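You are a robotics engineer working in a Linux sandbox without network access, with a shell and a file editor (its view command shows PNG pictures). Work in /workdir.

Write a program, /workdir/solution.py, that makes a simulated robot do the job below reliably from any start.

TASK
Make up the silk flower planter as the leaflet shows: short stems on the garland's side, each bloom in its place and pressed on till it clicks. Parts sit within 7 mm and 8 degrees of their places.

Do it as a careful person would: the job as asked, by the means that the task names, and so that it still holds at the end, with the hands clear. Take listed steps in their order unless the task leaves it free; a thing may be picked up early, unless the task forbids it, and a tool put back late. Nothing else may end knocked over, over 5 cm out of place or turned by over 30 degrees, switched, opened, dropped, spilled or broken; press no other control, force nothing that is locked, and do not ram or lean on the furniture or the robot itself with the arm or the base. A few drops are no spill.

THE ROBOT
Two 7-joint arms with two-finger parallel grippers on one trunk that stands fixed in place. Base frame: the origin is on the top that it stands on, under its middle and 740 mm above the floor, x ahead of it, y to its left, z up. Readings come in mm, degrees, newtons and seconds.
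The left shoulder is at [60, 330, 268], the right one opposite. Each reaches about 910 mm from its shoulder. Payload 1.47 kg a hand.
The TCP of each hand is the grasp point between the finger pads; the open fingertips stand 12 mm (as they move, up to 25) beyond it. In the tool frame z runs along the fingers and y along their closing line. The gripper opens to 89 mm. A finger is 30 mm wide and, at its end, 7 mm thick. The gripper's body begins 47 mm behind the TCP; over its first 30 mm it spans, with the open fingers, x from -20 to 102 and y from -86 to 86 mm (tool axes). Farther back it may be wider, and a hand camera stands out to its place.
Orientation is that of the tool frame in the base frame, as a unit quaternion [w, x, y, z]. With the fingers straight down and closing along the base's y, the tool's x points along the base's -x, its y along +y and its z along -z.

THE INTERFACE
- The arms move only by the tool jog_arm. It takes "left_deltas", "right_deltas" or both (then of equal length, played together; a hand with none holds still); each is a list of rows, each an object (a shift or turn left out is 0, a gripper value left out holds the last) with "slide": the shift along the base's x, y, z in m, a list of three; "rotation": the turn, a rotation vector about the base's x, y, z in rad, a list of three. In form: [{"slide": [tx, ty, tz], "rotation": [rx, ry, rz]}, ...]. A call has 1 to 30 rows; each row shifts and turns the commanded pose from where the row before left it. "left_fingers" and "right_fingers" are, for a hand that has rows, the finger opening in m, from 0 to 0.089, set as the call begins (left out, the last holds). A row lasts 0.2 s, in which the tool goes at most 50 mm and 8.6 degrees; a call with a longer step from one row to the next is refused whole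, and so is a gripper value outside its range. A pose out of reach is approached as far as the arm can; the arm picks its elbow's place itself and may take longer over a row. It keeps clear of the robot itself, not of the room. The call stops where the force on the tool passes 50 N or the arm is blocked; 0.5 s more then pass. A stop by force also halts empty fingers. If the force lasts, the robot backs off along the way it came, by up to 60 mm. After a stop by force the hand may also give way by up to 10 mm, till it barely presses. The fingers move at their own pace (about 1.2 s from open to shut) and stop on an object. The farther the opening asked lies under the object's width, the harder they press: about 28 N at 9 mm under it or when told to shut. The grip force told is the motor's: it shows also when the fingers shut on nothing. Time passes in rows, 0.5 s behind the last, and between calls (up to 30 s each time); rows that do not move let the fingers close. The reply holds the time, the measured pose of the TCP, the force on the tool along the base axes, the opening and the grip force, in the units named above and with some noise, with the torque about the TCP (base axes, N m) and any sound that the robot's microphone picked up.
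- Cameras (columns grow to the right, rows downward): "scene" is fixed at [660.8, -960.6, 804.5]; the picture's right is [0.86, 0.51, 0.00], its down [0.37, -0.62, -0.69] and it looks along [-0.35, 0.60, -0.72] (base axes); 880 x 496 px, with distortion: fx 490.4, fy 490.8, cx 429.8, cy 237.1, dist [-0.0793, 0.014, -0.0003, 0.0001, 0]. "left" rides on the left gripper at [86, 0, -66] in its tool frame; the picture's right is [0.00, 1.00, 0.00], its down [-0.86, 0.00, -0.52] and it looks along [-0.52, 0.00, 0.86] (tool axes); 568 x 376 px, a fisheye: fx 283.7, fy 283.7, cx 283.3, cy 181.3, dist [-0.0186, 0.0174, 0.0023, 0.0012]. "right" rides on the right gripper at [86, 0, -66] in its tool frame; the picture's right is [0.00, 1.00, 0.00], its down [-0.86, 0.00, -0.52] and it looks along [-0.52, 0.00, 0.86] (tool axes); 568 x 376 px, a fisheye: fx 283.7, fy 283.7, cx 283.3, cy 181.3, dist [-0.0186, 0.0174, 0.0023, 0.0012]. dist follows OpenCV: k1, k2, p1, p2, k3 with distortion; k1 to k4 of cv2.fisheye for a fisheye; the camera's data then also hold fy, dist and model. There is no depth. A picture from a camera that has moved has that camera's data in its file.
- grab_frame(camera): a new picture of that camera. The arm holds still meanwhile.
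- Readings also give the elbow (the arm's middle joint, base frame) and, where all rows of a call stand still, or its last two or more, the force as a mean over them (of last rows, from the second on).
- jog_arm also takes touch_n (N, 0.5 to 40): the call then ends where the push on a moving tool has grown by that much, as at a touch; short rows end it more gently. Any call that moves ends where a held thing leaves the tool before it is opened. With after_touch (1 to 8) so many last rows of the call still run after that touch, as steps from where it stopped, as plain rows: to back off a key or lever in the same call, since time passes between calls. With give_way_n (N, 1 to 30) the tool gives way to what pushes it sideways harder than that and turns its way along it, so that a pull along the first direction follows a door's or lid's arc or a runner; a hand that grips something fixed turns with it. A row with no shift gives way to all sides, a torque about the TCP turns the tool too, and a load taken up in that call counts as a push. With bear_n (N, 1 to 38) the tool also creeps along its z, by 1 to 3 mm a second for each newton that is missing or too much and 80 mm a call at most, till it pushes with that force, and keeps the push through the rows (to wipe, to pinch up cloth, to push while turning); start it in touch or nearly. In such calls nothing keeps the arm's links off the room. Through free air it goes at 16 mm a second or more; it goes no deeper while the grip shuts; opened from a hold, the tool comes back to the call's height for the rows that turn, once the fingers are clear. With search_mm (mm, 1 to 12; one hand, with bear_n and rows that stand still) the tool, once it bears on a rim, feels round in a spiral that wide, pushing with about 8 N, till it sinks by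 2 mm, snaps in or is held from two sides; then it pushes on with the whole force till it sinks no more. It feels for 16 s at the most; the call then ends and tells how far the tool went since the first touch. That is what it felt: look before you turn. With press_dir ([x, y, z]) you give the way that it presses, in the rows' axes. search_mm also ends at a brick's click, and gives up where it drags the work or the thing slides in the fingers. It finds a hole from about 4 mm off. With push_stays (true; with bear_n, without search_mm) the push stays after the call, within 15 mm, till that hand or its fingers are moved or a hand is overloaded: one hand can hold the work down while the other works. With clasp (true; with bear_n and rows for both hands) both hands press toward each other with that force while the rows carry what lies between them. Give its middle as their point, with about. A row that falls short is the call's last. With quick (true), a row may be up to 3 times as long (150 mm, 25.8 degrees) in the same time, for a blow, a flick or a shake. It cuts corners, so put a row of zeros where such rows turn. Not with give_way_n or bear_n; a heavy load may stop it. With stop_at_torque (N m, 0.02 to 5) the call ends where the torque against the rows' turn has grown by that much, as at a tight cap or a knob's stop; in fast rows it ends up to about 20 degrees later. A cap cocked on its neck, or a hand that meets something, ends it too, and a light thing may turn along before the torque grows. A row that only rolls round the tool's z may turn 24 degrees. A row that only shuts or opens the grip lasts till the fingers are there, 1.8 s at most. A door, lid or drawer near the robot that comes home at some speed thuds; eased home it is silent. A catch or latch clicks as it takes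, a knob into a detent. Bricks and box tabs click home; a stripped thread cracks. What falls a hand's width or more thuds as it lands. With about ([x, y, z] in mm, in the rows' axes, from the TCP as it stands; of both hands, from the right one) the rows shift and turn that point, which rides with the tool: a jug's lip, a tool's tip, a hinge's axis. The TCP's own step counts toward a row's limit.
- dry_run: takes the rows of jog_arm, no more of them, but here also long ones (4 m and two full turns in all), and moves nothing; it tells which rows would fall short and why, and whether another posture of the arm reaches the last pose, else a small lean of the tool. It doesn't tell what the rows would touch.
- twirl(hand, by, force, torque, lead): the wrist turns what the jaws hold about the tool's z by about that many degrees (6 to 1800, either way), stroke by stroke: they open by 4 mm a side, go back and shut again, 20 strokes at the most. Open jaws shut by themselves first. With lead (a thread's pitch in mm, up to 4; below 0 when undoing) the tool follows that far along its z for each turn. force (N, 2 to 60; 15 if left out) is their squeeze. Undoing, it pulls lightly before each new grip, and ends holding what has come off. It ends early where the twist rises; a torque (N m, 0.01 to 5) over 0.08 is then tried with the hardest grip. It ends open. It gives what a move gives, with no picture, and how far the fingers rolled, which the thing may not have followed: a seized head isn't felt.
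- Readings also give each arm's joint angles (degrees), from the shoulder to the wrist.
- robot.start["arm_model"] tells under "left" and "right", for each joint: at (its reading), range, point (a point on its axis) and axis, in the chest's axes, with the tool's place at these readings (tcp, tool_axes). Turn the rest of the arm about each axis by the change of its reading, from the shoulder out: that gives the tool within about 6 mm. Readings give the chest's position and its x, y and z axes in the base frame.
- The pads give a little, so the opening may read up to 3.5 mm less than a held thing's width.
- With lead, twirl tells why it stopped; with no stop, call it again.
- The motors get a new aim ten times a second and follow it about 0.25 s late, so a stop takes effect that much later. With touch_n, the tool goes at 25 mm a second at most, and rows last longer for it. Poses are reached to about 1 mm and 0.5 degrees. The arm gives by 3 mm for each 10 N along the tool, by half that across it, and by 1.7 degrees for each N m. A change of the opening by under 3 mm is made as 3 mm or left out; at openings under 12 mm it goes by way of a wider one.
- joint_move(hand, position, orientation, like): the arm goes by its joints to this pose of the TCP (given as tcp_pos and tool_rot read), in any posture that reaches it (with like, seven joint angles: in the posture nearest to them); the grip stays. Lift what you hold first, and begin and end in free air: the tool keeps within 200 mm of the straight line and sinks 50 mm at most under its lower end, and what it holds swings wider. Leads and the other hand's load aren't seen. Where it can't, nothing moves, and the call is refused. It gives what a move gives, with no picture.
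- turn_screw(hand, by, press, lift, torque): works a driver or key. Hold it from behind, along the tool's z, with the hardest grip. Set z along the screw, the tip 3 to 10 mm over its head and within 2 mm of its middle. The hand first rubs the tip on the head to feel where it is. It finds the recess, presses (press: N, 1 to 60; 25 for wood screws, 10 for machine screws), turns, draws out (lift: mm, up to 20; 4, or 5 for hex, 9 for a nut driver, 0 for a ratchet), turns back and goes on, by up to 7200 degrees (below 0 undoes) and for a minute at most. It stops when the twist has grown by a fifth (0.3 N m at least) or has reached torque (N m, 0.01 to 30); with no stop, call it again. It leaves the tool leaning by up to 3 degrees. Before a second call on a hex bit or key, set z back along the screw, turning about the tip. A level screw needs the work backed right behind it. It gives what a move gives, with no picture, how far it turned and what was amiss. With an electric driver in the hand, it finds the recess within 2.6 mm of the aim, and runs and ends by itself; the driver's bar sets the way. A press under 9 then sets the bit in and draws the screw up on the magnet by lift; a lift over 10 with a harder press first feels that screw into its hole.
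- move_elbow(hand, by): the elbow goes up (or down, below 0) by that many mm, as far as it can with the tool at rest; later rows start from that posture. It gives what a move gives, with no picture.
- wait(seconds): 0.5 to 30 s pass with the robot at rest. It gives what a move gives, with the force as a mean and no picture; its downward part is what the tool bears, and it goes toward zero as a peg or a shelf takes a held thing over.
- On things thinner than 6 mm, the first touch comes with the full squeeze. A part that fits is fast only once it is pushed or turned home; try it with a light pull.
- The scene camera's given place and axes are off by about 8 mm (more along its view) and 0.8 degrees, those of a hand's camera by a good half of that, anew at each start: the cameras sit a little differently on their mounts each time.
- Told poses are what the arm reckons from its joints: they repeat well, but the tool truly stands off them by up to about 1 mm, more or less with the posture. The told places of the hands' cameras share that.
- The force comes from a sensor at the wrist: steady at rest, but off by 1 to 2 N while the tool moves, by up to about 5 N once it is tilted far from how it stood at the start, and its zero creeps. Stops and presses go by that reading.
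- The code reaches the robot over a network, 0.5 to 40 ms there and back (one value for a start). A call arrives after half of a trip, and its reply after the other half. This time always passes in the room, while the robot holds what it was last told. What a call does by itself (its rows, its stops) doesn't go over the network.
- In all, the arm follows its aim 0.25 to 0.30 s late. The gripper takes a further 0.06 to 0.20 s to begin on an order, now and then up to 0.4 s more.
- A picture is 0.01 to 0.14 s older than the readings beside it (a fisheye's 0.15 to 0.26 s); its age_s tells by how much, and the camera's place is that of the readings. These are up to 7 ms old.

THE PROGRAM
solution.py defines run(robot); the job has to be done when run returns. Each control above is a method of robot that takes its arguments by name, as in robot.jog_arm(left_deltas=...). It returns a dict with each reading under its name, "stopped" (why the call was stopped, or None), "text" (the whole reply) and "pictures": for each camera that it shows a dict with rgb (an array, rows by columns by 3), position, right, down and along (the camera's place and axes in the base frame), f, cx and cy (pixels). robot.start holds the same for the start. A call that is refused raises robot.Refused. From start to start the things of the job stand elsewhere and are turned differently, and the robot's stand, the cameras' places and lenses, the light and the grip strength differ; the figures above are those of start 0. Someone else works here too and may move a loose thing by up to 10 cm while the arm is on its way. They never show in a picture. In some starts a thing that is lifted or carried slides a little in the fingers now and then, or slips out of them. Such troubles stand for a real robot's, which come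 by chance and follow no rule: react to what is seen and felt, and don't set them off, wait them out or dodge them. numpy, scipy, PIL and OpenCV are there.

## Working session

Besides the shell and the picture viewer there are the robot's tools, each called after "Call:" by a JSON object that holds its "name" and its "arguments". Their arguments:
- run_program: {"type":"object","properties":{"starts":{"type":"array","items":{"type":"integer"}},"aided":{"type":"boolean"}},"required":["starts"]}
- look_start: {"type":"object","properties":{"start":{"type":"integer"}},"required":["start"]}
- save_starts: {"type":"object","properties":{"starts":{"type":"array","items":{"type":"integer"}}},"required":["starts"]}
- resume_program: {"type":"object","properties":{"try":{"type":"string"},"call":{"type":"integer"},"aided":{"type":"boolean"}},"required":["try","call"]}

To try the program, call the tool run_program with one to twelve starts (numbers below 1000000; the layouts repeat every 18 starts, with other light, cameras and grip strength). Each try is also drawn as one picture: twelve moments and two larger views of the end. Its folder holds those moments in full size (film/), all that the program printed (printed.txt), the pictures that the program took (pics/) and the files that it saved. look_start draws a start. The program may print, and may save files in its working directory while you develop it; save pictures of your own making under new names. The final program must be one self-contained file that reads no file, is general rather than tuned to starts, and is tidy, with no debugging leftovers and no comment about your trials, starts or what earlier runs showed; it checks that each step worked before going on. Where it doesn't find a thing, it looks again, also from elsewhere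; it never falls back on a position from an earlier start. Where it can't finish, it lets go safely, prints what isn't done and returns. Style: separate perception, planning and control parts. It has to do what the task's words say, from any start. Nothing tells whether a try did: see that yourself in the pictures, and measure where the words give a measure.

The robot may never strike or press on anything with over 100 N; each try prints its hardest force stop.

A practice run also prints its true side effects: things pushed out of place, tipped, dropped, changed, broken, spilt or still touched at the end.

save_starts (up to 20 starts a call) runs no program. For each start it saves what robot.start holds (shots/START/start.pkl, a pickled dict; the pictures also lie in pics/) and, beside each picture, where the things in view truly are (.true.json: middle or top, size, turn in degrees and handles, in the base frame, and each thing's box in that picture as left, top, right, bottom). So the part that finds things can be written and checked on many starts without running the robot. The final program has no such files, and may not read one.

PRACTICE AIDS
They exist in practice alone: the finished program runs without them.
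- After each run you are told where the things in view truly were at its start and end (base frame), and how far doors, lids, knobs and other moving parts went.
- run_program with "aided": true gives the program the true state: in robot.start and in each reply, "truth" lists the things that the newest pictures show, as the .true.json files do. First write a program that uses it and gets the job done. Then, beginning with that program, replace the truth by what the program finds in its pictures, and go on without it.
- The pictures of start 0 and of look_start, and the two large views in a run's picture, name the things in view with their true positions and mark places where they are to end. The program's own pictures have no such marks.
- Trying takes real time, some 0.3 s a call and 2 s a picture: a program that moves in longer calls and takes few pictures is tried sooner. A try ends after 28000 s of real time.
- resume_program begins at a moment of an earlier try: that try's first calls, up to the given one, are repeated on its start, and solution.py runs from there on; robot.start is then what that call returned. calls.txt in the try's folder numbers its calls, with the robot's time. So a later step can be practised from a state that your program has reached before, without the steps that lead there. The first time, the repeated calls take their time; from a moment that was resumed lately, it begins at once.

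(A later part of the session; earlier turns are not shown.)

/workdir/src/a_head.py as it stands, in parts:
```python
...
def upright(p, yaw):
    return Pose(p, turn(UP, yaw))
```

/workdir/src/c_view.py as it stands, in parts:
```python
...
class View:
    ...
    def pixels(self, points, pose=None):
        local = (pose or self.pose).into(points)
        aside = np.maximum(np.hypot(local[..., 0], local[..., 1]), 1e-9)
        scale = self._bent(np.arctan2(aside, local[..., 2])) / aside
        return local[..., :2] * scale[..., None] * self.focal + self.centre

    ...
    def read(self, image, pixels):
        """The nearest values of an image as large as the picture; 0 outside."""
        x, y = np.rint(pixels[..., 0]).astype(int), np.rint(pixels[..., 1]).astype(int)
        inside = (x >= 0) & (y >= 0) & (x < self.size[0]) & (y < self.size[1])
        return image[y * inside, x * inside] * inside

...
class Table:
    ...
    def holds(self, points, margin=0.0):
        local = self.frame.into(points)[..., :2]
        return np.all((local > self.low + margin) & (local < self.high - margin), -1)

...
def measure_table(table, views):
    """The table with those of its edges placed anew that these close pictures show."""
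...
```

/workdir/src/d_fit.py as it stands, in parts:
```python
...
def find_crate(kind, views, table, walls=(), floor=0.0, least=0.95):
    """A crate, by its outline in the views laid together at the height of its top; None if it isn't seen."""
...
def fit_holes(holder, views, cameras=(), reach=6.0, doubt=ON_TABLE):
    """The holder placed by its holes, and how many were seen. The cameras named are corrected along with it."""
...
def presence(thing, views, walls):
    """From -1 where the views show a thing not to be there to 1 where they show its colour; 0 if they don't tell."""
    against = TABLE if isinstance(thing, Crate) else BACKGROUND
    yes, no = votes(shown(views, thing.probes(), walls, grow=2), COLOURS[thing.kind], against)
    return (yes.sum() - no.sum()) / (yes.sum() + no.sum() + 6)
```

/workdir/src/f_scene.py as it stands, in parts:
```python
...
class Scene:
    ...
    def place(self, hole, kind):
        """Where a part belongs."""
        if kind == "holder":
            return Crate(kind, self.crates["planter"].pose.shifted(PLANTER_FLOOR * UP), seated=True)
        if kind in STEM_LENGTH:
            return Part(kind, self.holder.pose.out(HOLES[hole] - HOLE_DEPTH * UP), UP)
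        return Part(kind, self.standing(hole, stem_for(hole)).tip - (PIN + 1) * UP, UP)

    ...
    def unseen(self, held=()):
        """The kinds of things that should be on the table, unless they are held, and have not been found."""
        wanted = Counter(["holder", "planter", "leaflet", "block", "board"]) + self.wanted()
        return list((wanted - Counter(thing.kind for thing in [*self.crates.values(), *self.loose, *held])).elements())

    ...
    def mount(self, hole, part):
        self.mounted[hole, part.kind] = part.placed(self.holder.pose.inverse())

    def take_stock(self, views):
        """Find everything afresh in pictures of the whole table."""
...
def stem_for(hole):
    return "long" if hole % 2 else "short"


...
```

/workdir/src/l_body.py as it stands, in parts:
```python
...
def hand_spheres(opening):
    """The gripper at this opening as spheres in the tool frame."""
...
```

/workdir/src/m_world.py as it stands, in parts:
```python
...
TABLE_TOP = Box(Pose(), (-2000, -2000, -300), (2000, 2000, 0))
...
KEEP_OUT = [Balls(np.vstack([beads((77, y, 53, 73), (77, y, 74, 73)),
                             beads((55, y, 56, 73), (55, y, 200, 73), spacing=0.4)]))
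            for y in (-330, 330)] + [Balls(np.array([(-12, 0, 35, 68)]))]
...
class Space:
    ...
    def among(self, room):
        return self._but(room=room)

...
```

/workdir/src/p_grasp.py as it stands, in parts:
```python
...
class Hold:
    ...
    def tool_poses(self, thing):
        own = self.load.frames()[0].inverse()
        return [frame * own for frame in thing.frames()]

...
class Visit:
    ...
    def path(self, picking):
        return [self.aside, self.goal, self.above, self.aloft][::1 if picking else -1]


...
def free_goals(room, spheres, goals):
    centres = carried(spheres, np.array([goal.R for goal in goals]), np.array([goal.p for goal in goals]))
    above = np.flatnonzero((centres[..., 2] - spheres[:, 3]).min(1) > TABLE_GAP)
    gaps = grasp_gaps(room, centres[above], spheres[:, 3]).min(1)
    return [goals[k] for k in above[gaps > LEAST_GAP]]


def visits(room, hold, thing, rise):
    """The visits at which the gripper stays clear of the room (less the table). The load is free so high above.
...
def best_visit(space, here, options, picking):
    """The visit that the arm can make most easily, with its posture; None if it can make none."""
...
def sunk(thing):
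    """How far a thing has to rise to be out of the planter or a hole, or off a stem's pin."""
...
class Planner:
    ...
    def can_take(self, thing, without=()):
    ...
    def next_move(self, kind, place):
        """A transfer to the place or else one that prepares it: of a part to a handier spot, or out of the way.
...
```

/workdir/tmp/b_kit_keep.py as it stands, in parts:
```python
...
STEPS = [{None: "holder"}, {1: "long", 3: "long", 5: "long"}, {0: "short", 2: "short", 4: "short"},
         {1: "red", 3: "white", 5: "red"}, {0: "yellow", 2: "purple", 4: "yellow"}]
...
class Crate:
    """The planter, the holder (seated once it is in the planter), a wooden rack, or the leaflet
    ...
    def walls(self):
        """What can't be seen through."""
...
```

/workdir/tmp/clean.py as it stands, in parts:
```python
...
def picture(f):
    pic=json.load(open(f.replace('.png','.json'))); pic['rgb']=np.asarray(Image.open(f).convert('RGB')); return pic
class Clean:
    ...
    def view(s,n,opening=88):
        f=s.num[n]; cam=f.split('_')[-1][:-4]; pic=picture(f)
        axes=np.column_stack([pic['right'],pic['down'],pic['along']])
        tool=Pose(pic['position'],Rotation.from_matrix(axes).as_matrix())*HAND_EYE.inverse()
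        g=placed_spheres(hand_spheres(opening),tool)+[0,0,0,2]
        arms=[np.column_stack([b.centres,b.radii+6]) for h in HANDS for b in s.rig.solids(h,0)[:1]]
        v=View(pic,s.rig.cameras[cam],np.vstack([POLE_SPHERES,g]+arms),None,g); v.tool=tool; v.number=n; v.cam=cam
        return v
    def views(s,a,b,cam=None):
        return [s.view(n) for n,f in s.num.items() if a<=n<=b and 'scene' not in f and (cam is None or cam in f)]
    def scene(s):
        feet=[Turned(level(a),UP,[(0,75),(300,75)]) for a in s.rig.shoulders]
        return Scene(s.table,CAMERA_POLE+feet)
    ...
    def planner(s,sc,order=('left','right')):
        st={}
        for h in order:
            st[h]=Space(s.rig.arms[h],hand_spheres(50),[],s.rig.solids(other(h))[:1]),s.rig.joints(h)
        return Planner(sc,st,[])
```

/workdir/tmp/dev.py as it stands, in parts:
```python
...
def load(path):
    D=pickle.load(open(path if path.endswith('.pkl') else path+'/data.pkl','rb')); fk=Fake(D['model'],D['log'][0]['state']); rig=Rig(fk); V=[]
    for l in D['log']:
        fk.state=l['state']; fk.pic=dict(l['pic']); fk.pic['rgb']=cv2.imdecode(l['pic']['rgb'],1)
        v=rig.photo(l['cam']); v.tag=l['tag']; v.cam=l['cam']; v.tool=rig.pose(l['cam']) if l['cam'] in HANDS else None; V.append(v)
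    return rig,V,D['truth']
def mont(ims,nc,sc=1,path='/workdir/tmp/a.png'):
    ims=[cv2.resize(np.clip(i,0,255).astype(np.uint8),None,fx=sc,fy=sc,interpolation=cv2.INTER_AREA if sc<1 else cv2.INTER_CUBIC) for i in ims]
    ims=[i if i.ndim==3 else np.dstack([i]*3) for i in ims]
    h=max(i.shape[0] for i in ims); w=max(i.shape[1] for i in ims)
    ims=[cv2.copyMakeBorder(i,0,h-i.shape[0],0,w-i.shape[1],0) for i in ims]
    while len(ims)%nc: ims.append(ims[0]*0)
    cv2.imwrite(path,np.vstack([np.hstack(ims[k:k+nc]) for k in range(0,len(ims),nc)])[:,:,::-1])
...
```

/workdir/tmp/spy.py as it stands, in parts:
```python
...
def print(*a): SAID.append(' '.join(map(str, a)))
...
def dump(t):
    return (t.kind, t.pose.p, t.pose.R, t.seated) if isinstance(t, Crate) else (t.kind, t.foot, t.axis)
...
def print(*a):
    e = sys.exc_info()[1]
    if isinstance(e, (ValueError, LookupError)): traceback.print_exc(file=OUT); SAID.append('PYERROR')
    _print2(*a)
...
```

```bash
cd /workdir && cat > tmp/t165.py <<'EOF'
exec(open('/workdir/tmp/clean.py').read())
C=Clean('060',165)
V0=C.views(9,100,'left')
h=find_crate('holder',V0,C.table,least=0.5)
for reach in (18,5): h,n=fit_holes(h,V0,[V0[0].camera],reach)
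print(n)
for a,b in ((659,693),):
    V=C.views(a,b,'left'); C.table=measure_table(C.table,V); print(C.table.low,C.table.high)
    sc=C.scene(); sc.garland_known=True
    for yaw in (-136,44):
        sc.crates={'holder':Crate('holder',upright((352,277,8),yaw),True)}
        if np.mean([presence(sc.place(k,stem_for(k)),V,sc.walls()) for k in range(6)])>0.7: break
    for k in range(6): sc.mount(k,sc.place(k,stem_for(k)))
    for st in STEPS[3:]:
        for k,kind in st.items():
            if kind!='yellow': sc.mount(k,sc.place(k,kind))
            else: hole=k
    sc.take_stock(V); print(sc.unseen(),len(sc.mounted),[(p.kind,p.middle,round(p.lean)) for p in sc.loose])
    pickle.dump(None,open('/tmp/x.pkl','wb'))
    t=time.time(); pl=C.planner(sc).next_move('yellow',sc.place(hole,'yellow')); print('  ->',pl and (pl.hand,pl.thing.kind,pl.mounting,round(pl.cost),pl.place.middle),round(time.time()-t))
b=sc.loose[0]
P=C.planner(sc)
print('can_take',P.can_take(b))
for label,room in (('all',sc.room([b])),('nothing',[])):
    for fam in holds(b,False):
        n=[len(free_goals(room+KEEP_OUT,hand_spheres(h.opening),h.tool_poses(b))) for h in fam]
        vs=[visits(room,h,b,sunk(b)+14) for h in fam]
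        v=sum(vs,[])
        print(label,round(np.degrees(np.arctan2(-fam[0].load.axis[0],-fam[0].load.axis[2]))),n,[len(x) for x in vs],[(x:=best_visit(s.among(room+[TABLE_TOP]),q,v,True)) and round(x.cost) for s,q in P.stations.values()])
EOF
timeout 560 python tmp/t165.py
```

```text
70
[-1145.29  -254.68] [287.9  584.42]
[] 10 [('yellow', array([172.39, 299.78,  12.04]), 180), ('yellow', array([415.8 , 360.82, 167.81]), 0)]
  -> ('left', 'yellow', True, 121, array([295.57, 244.75, 166.  ])) 5
can_take False
all -141 [0, 1, 0, 1] [0, 0, 0, 0] [None, None]
all 116 [0, 0, 0, 0] [0, 0, 0, 0] [None, None]
all -146 [0, 1, 0, 1] [0, 0, 0, 0] [None, None]
all 165 [0, 0, 0, 0] [0, 0, 0, 0] [None, None]
all 145 [0, 4, 0, 4] [0, 2, 0, 2] [None, None]
all -165 [5, 5, 0, 5] [4, 3, 0, 3] [None, None]
nothing -141 [0, 8, 0, 8] [0, 8, 0, 8] [8, 11]
nothing 116 [0, 10, 0, 10] [0, 10, 0, 10] [33, 13]
nothing -146 [0, 8, 0, 8] [0, 8, 0, 8] [8, 11]
nothing 165 [0, 0, 0, 0] [0, 0, 0, 0] [None, None]
nothing 145 [0, 8, 0, 8] [0, 8, 0, 8] [51, None]
nothing -165 [9, 7, 0, 7] [9, 7, 0, 7] [None, 23]
```

```bash
cd /workdir && cat src/n_route.py && cat tmp/dev.py | head -80 && ls runs/060_start165/film
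```

```text
JOINT_WEIGHT = np.array([1.0, 1.0, 0.8, 0.8, 0.55, 0.55, 0.3])
TRAVEL_GAP = 22.0


def effort(a, b):
    return norm((a - b) * JOINT_WEIGHT)


def strain(q):
    """How far postures are from an easy one: elbow up, joints well inside their ranges and out of line."""
    q = np.atleast_2d(q)
    return (0.5 * np.abs(q[:, 2]) + 0.25 * np.abs(q[:, 4]) + np.maximum(np.abs(q[:, 1]) - 65, 0)
            + 1.5 * np.maximum(np.abs(q[:, [0, 2, 4, 6]]) - 145, 0).sum(1)
            + 2.0 * np.maximum(55 - q[:, 3], 0) + 1.5 * np.maximum(np.abs(q[:, 5] - 90) - 60, 0))


def seed_postures(arm, p, count):
    """Rough postures from which to solve for each of the places p; count for each."""
    p = np.repeat(p, count, 0)
    way = np.degrees(np.arctan2(*(p - arm.shoulder)[:, [1, 0]].T)) * arm.axes[0][2]
    seeds = RANDOM.normal([0, 0, 0, 110, 0, 70, 0], [30, 25, 35, 20, 60, 45, 100], (len(p), 7))
    seeds[:, 0] += way
    return np.clip(seeds, arm.low + 10, arm.high - 10)


def postures(space, poses, count=10, near=None):
    """Free postures for the poses, as (index of the pose, joints, slack)."""
    p, R = np.array([pose.p for pose in poses]), np.array([pose.R for pose in poses])
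    seeds = seed_postures(space.arm, p, count)
    if near is not None:
        seeds[::count] = near
    index = np.repeat(np.arange(len(poses)), count)
    q, solved = space.arm.solve(p[index], R[index], seeds, steps=24, centring=0.25)
    index, q = index[solved], q[solved]
    slack = space.arm_slack(q) if len(q) else np.zeros(0)
    return index[slack > 0], q[slack > 0], slack[slack > 0]


def follow(space, q, poses):
    """The postures that straight moves through the poses lead to from q, or None where they are not free."""
    here, path = space.arm.pose(q), [q]
    for pose in poses:
        distance, angle = here.gap(pose)
        for share in np.linspace(0, 1, int(max(distance / 30, angle / 10)) + 2)[1:]:
            step = here.toward(pose, share)
            q, solved = space.arm.solve(step.p, step.R, path[-1][None], steps=8)
            if not solved[0] or np.abs(q[0] - path[-1]).max() > 28:
                return None
            path.append(q[0])
        here = pose
    path = np.array(path)
    return path if space.arm_slack(path).min() > min(-4, space.arm_slack(path[:1])[0] - 2) else None


def route(space, start, goal):
    """Postures to pass, each in a straight line of the joints, from start to goal; None if none is found."""
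    space, ends = space.including(start), np.array([start, goal])
    lack = np.maximum(1.0 - space.slack(ends, TRAVEL_GAP), 0)
    if lack[1] > TRAVEL_GAP + 6:
        return None

    def free(a, b):
        """The share of the way from a to b that is free. Near the ends, the gaps may be as small as there."""
        q = np.linspace(a, b, int(effort(a, b) / 1.2) + 2)
        pardon = np.max([lack[k] * np.clip(1.15 - effort(q, ends[k]) / 25, 0, 1) for k in (0, 1)], 0)
        for first in range(0, len(q), 24):
            hits = np.flatnonzero(space.slack(q[first:first + 24], TRAVEL_GAP) + pardon[first:first + 24] < 0)
            if len(hits):
                return max(first + hits[0] - 2, 0) / (len(q) - 1)
        return 1.0

    if free(start, goal) == 1:
        return [goal]
    trees = [[(start, None)], [(goal, None)]]
    for tree in trees:
        pose = space.arm.pose(tree[0][0])
        for rise in (60, 130, 220):
            q, solved = space.arm.solve(pose.p + rise * UP, pose.R, tree[-1][0][None])
            if solved[0] and free(tree[-1][0], q[0]) == 1:
                tree.append((q[0], tree[-1]))

    def grow(tree, target):
        parent = min(tree, key=lambda node: effort(node[0], target))
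        share = free(parent[0], target)
        if share == 1 or share * effort(parent[0], target) > 4:
            tree.append((parent[0] + share * (target - parent[0]), parent))
            return tree[-1], share == 1
        return None, False

    def trail(node):
        return [] if node is None else trail(node[1]) + [node[0]]

    for attempt in range(400):
        side = attempt % 2
        if attempt < 2:
            node = trees[side][-1]
        else:
            blend = start + RANDOM.random() * (goal - start)
            spread = min(20 + attempt / 3, 70) / JOINT_WEIGHT ** 0.7
            node, _ = grow(trees[side], np.clip(RANDOM.normal(blend, spread), space.low, space.high))
        if node is None:
            continue
        other, joined = grow(trees[1 - side], node[0])
        if joined:
            a, b = (node, other) if side == 0 else (other, node)
            return shortened(trail(a) + trail(b)[::-1][1:], free)[1:]
    return None


def shortened(path, free):
    for _ in range(2):
        kept = [path[0]]
        at = 0
        while at < len(path) - 1:
            at = next((k for k in range(len(path) - 1, at + 1, -1) if free(path[at], path[k]) == 1), at + 1)
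            kept.append(path[at])
        for k in range(1, len(kept) - 1):
            for share in (0.6, 0.3):
                nearer = kept[k] + share * ((kept[k - 1] + kept[k + 1]) / 2 - kept[k])
                if free(kept[k - 1], nearer) == 1 and free(nearer, kept[k + 1]) == 1:
                    kept[k] = nearer
                    break
        path = kept
    return path


import sys,pickle,glob,time,os
SRC=sorted(glob.glob('/workdir/src/*.py'))
for f in SRC: exec(compile(open(f).read(),f,'exec'))
np.set_printoptions(suppress=True,precision=2,linewidth=200)
class Fake:
    def __init__(s,model,state): s.start=dict(state,arm_model=model)
    def wait(s,seconds): return s.state
    def grab_frame(s,camera): return {'pictures':{camera:s.pic}}
def load(path):
    D=pickle.load(open(path if path.endswith('.pkl') else path+'/data.pkl','rb')); fk=Fake(D['model'],D['log'][0]['state']); rig=Rig(fk); V=[]
    for l in D['log']:
        fk.state=l['state']; fk.pic=dict(l['pic']); fk.pic['rgb']=cv2.imdecode(l['pic']['rgb'],1)
        v=rig.photo(l['cam']); v.tag=l['tag']; v.cam=l['cam']; v.tool=rig.pose(l['cam']) if l['cam'] in HANDS else None; V.append(v)
    return rig,V,D['truth']
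def mont(ims,nc,sc=1,path='/workdir/tmp/a.png'):
    ims=[cv2.resize(np.clip(i,0,255).astype(np.uint8),None,fx=sc,fy=sc,interpolation=cv2.INTER_AREA if sc<1 else cv2.INTER_CUBIC) for i in ims]
    ims=[i if i.ndim==3 else np.dstack([i]*3) for i in ims]
    h=max(i.shape[0] for i in ims); w=max(i.shape[1] for i in ims)
    ims=[cv2.copyMakeBorder(i,0,h-i.shape[0],0,w-i.shape[1],0) for i in ims]
    while len(ims)%nc: ims.append(ims[0]*0)
    cv2.imwrite(path,np.vstack([np.hstack(ims[k:k+nc]) for k in range(0,len(ims),nc)])[:,:,::-1])
def tpart(t):
    ax=heading(t['yaw'])*np.sin(np.radians(t['tilt']))+UP*np.cos(np.radians(t['tilt']))
    kind=t['name'].split()[0]; p=Part(kind,np.zeros(3),ax); c=np.array(t['centre'],float)
    if p.is_stem and t['tilt']>45: c=c+3*UP
    p.foot=c-ax*p.length/2; return p
PAL=np.zeros((256,3)); 
for b,c in ((TABLE,(110,150,200)),(WHITE,(255,255,255)),(WOOD,(220,160,90)),(OLIVE,(130,160,40)),(GREEN,(0,130,30)),(RED,(230,0,0)),(YELLOW,(255,240,0)),(PURPLE,(150,0,220))): PAL[b]=c
RUNS=['014_start0','015_start7','015_start5','015_start9','015_start12','015_start13','015_start14']
def calibrated(r):
    rig,V,T=load('/workdir/runs/'+r); table=find_table(V[0]); S=[v for v in V if v.tag=='survey']
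    for v in S: v.renew()
    h=find_crate('holder',S,table,least=0.5); C=[v for v in V if v.tag in('survey','calib')]
    for reach in (18,5):
        for cam in [rig.cameras[k] for k in HANDS if k!=V[1].cam]+[V[1].camera]: h,n=fit_holes(h,[v for v in C if v.camera is cam],[cam],reach)
        for v in V: v.renew()
    return rig,V,T,table,h

def report(found,T,name):
    left=[t for t in T if t['name'].endswith(name)]; seen=[]
    for t in left:
        if all(norm(np.array(t['centre'])-u['centre'])>3 for u in seen): seen.append(t)
    for p in found:
        c=p.at(p.length/2); t=min(seen,key=lambda t:norm(c-tpart(t).at(tpart(t).length/2))) if seen else None
        if t is None or norm(c-t['centre'])>25: print('    EXTRA',p.kind,c,getattr(p,'dbg','')); continue
        q=tpart(t); seen.remove(t); e=c-q.at(q.length/2); a=angle_between(p.axis,q.axis)
        if p.is_stem and t['tilt'] in ((86,69,91,93) if q.kind=='long' else (83,)): a=abs(p.lean-t['tilt'])
        bad=(p.is_stem and (p.kind!=q.kind or a>4)) or norm(e)>7.5
        print('    BAD' if bad else '    ok ',p.kind,q.kind,'tilt',t['tilt'],e.round(1),round(a,1),getattr(p,'dbg',''))
    for t in seen: print('    MISSED',t['name'],t['centre'],t['tilt'])
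def overlay(v,things,sc=2,box=None,gain=None):
    im=v.rgb*(gain or min(2.2,235/np.percentile(v.rgb,98)))
    im=cv2.resize(np.clip(im,0,255).astype(np.uint8),None,fx=sc,fy=sc,interpolation=cv2.INTER_CUBIC)
    for t in things:
        P,N,k=silhouette(v.pose.p,[s.corners() for s,_,_ in t.pieces()],4 if isinstance(t,Crate) else 1.5)
        for x,y in (v.pixels(P)+0.5)*sc-0.5:
            if 0<=x<im.shape[1]-1 and 0<=y<im.shape[0]-1: im[int(y+.5),int(x+.5)]=(255,0,255)
    if box is not None:
        c=((v.pixels(box[0])+.5)*sc).astype(int); h=box[1]; im=cv2.copyMakeBorder(im,2*h,2*h,2*h,2*h,0); c=np.clip(c,-h,[im.shape[1]-3*h,im.shape[0]-3*h])
        im=im[c[1]+h:c[1]+3*h,c[0]+h:c[0]+3*h]
    return im

def undump(d):
    return Crate(d[0],Pose(d[1],d[2]),bool(d[3] if len(d)>3 else d[0]=='holder' and abs(d[1][2]-8)<4)) if d[0] in SIZES or d[0]=='leaflet' else Part(*d)
class Run:
    def __init__(s,name):
        s.D=D=pickle.load(open(glob.glob('/workdir/runs/'+name+'/data.pkl')[0],'rb')); s.L=D['log']; s.E=D['events']
        s.fk=Fake(D['model'],s.L[0]['state']); s.rig=Rig(s.fk); t=D['table']; s.table=Table(Pose(t[0],t[1]),t[2],t[3],10.); s.cache={}
        for k,l in enumerate(s.L):
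            if len(s.rig.cameras[l['cam']].table_tints)<7: s.view(k)
        s.cache={}
    def at(s,n): return max(k for k,l in enumerate(s.L) if l['n']<=n)
    def corr(s,k,cam):
        return next((l['corr'] for l in s.L[k:] if l['cam']==cam),None)
    def view(s,k,corr=None):
        l=s.L[k]; s.fk.state=l['state']; s.fk.pic=dict(l['pic']); s.fk.pic['rgb']=cv2.imdecode(l['pic']['rgb'],1)
        s.rig.loads=dict.fromkeys(HANDS)
        if l['load']: s.rig.loads[l['cam']]=undump(l['load'])
        s.rig.cameras[l['cam']].correction=l['corr'] if corr is None else corr
        v=s.rig.photo(l['cam']); v.number=k; v.tag=l['tag']; v.cam=l['cam']; v.load=s.rig.loads.get(l['cam']); v.truth=l['truth']; return v
00_0s.png
01_44s.png
02_117s.png
03_194s.png
04_315s.png
05_500s.png
06_763s.png
07_921s.png
08_1047s.png
09_1228s.png
10_1506s.png
11_1757s.png
```

```bash
cd /workdir && python - <<'EOF'
import json,glob
for f in glob.glob('shots/165/**/*.true.json',recursive=True):
    if 'scene' in f:
        T=json.load(open(f))
        T=T if isinstance(T,list) else T.get('things',T)
        for t in T: print({k:v for k,v in t.items() if k not in('box',)})
EOF
python - <<'EOF'
import cv2,glob,numpy as np
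fs=sorted(glob.glob('/workdir/runs/060_start165/film/*.png'))
ims=[cv2.imread(f) for f in fs]
print(ims[0].shape)
h,w=ims[0].shape[:2]
ims=[cv2.resize(i,(w*2//3,h*2//3),interpolation=cv2.INTER_AREA) for i in ims[3:9]]
cv2.imwrite('/workdir/tmp/a.png',np.vstack([np.hstack(ims[k:k+2]) for k in (0,2,4)]))
EOF
```

```text
{'name': 'garland planter', 'centre': [352.0, 277.0, 26.0], 'size': [270.0, 76.0, 52.0], 'yaw': -136.0, 'tilt': 0, 'foot_top_z': [0.0, 52.0]}
{'name': 'stem holder', 'centre': [417.0, 191.0, 31.0], 'size': [250.0, 56.0, 62.0], 'yaw': -135.0, 'tilt': 0, 'foot_top_z': [0.0, 62.0]}
{'name': 'short stem', 'centre': [723.0, 430.0, 12.0], 'size': [34.0, 38.0, 124.0], 'yaw': -51.0, 'tilt': 78, 'foot_top_z': [-18.0, 42.0]}
{'name': 'long stem', 'centre': [734.0, 297.0, 8.0], 'size': [34.0, 38.0, 179.0], 'yaw': -93.0, 'tilt': 86, 'foot_top_z': [-23.0, 38.0]}
{'name': 'short stem', 'centre': [577.0, 343.0, 12.0], 'size': [34.0, 38.0, 124.0], 'yaw': -163.0, 'tilt': 78, 'foot_top_z': [-18.0, 42.0]}
{'name': 'long stem', 'centre': [381.0, 486.0, 11.0], 'size': [34.0, 38.0, 179.0], 'yaw': -19.0, 'tilt': 83, 'foot_top_z': [-18.0, 39.0]}
{'name': 'short stem', 'centre': [447.0, 540.0, 12.0], 'size': [34.0, 38.0, 124.0], 'yaw': 22.0, 'tilt': 78, 'foot_top_z': [-18.0, 42.0]}
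{'name': 'long stem', 'centre': [259.0, 384.0, 11.0], 'size': [34.0, 38.0, 179.0], 'yaw': 8.0, 'tilt': 83, 'foot_top_z': [-18.0, 39.0]}
{'name': 'silk bloom', 'centre': [169.0, 182.0, 20.0], 'size': [44.0, 44.0, 40.0], 'yaw': -69.0, 'tilt': 0, 'foot_top_z': [0.0, 40.0]}
{'name': 'silk bloom', 'centre': [272.0, -26.0, 20.0], 'size': [44.0, 44.0, 40.0], 'yaw': 175.0, 'tilt': 0, 'foot_top_z': [0.0, 40.0]}
{'name': 'silk bloom', 'centre': [301.0, 65.0, 20.0], 'size': [44.0, 44.0, 40.0], 'yaw': -59.0, 'tilt': 0, 'foot_top_z': [0.0, 40.0]}
{'name': 'silk bloom', 'centre': [42.0, 109.0, 20.0], 'size': [44.0, 44.0, 40.0], 'yaw': -81.0, 'tilt': 0, 'foot_top_z': [0.0, 40.0]}
{'name': 'silk bloom', 'centre': [462.0, 115.0, 20.0], 'size': [44.0, 44.0, 40.0], 'yaw': 135.0, 'tilt': 0, 'foot_top_z': [0.0, 40.0]}
{'name': 'silk bloom', 'centre': [183.0, -90.0, 20.0], 'size': [44.0, 44.0, 40.0], 'yaw': 159.0, 'tilt': 0, 'foot_top_z': [0.0, 40.0]}
{'name': 'planter leaflet', 'centre': [598.0, 35.0, 133.0], 'size': [420.0, 193.0, 265.0], 'yaw': -137.0, 'tilt': 0, 'foot_top_z': [0.0, 265.0]}
{'name': 'bloom board', 'centre': [166.0, 67.0, 12.0], 'size': [190.0, 125.0, 23.0], 'yaw': -135.0, 'tilt': 0, 'foot_top_z': [0.0, 23.0]}
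(400, 640, 3)
```

View /workdir/tmp/a.png

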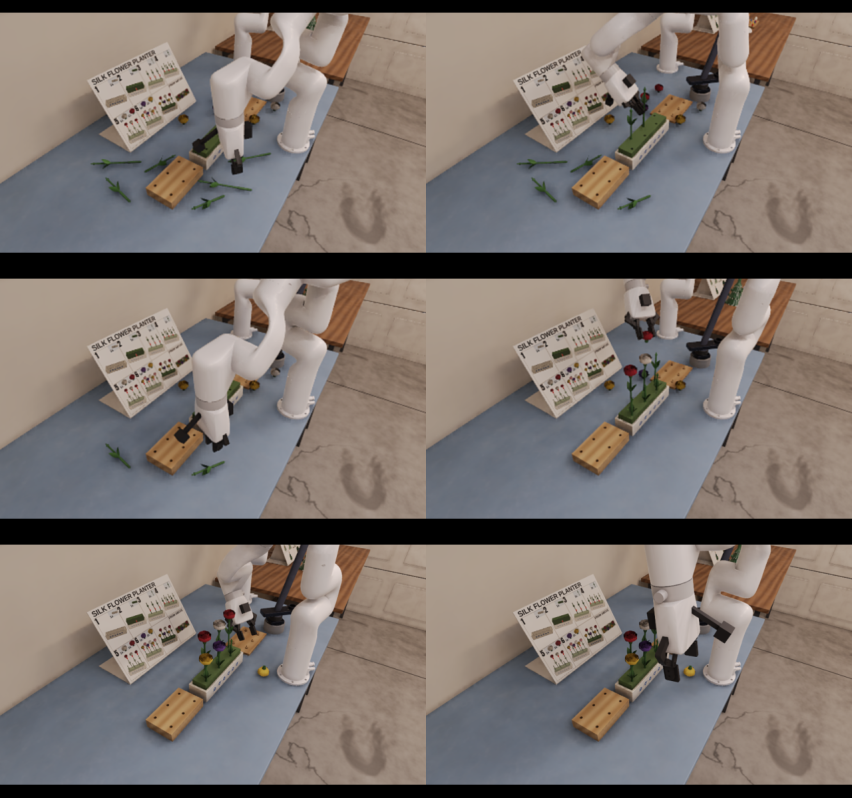

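```bash
cd /workdir && awk '{print}' runs/060_start165/calls.txt | sed -n 1,3p; grep -n "" runs/060_start165/calls.txt | awk -F: '$1>=540 && $1<=665' | cut -c1-170 | grep -v joint_move | head -120
```

```text
1 1.1 s wait
2 1.1 s grab_frame
3 2.3 s jog_arm
540:540 830.8 s jog_arm
541:541 831.6 s jog_arm
542:542 832.3 s jog_arm
543:543 833.0 s jog_arm
544:544 834.2 s jog_arm
545:545 837.3 s jog_arm
549:549 848.2 s wait
550:550 848.2 s grab_frame
552:552 850.9 s wait
553:553 850.9 s grab_frame
554:554 855.9 s jog_arm
556:556 858.0 s wait
557:557 858.0 s grab_frame
558:558 862.0 s jog_arm
559:559 863.4 s jog_arm
560:560 864.9 s jog_arm
561:561 868.0 s jog_arm
565:565 874.0 s wait
566:566 874.0 s grab_frame
568:568 876.6 s wait
569:569 876.6 s grab_frame
571:571 881.1 s jog_arm
572:572 882.1 s wait
573:573 882.1 s grab_frame
574:574 883.4 s jog_arm
575:575 885.7 s jog_arm
576:576 886.5 s jog_arm
577:577 887.2 s jog_arm
578:578 887.9 s jog_arm
579:579 888.7 s jog_arm
580:580 889.4 s jog_arm
581:581 890.2 s jog_arm
582:582 890.9 s jog_arm
583:583 891.6 s jog_arm
584:584 892.4 s jog_arm
585:585 893.1 s jog_arm
586:586 893.9 s jog_arm
587:587 895.0 s jog_arm
588:588 898.2 s jog_arm
593:593 911.5 s wait
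594:594 911.5 s grab_frame
596:596 914.1 s wait
597:597 914.1 s grab_frame
598:598 918.2 s jog_arm
600:600 920.2 s wait
601:601 920.2 s grab_frame
602:602 921.3 s wait
603:603 921.3 s grab_frame
605:605 925.1 s jog_arm
606:606 926.1 s wait
607:607 926.1 s grab_frame
609:609 930.3 s wait
610:610 930.3 s grab_frame
612:612 932.6 s wait
613:613 932.6 s grab_frame
616:616 937.5 s wait
617:617 937.5 s grab_frame
619:619 940.6 s wait
620:620 940.6 s grab_frame
623:623 946.6 s wait
624:624 946.6 s grab_frame
627:627 951.7 s wait
628:628 951.7 s grab_frame
631:631 958.3 s wait
632:632 958.3 s grab_frame
635:635 964.3 s wait
636:636 964.3 s grab_frame
639:639 970.4 s wait
640:640 970.4 s grab_frame
641:641 987.2 s wait
642:642 987.2 s grab_frame
643:643 988.1 s jog_arm
644:644 989.1 s wait
645:645 989.1 s grab_frame
648:648 992.8 s wait
649:649 992.8 s grab_frame
651:651 995.7 s wait
652:652 995.7 s grab_frame
654:654 998.9 s wait
655:655 998.9 s grab_frame
657:657 1002.8 s wait
658:658 1002.8 s grab_frame
661:661 1009.6 s wait
662:662 1009.6 s grab_frame
664:664 1013.7 s wait
665:665 1013.7 s grab_frame
```

```bash
cd /workdir && cat > tmp/t165b.py <<'EOF'
exec(open('/workdir/tmp/clean.py').read())
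C=Clean('060',165)
ims=[]
for n in [k for k in C.num if 500<=k<=603]:
    f=C.num[n]; pic=picture(f); im=pic['rgb'].copy()
    im=np.clip(im*min(2.0,235/np.percentile(im,98)),0,255).astype(np.uint8)
    if 'scene' not in f:
        v=C.view(n)
        for p,c in (((169,182,20),(255,0,255)),((173,300,20),(0,255,255))):
            x,y=v.pixels(np.array(p,float))
            if 0<x<568 and 0<y<376: cv2.circle(im,(int(x),int(y)),22,c,1)
    cv2.putText(im,os.path.basename(f),(5,25),0,0.8,(255,255,0),2)
    ims.append(cv2.resize(im,(568,376)))
print(len(ims))
mont(ims[-12:],3,0.85)
EOF
python tmp/t165b.py
```

```text
13
```

View /workdir/tmp/a.png

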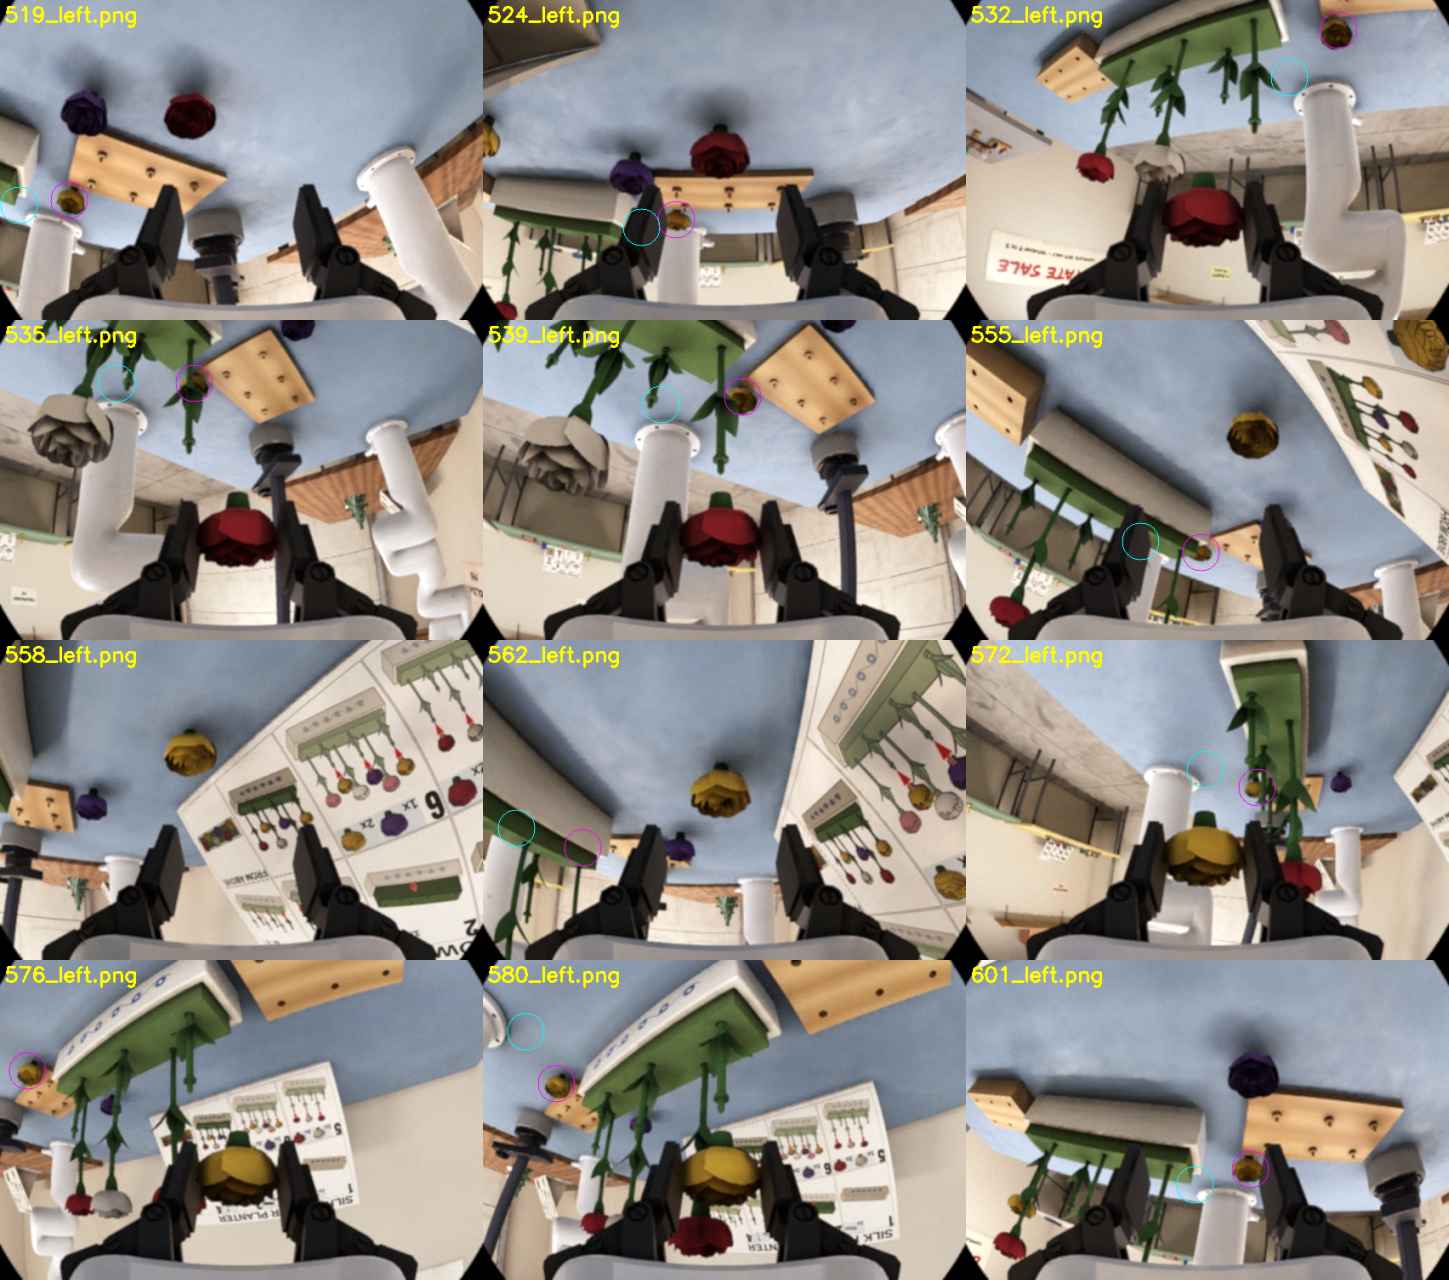

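```bash
cd /workdir && sed -i 's/500<=k<=603/602<=k<=662/; s/ims\[-12:\]/ims[:15]/' tmp/t165b.py && python tmp/t165b.py
```

```text
11
```

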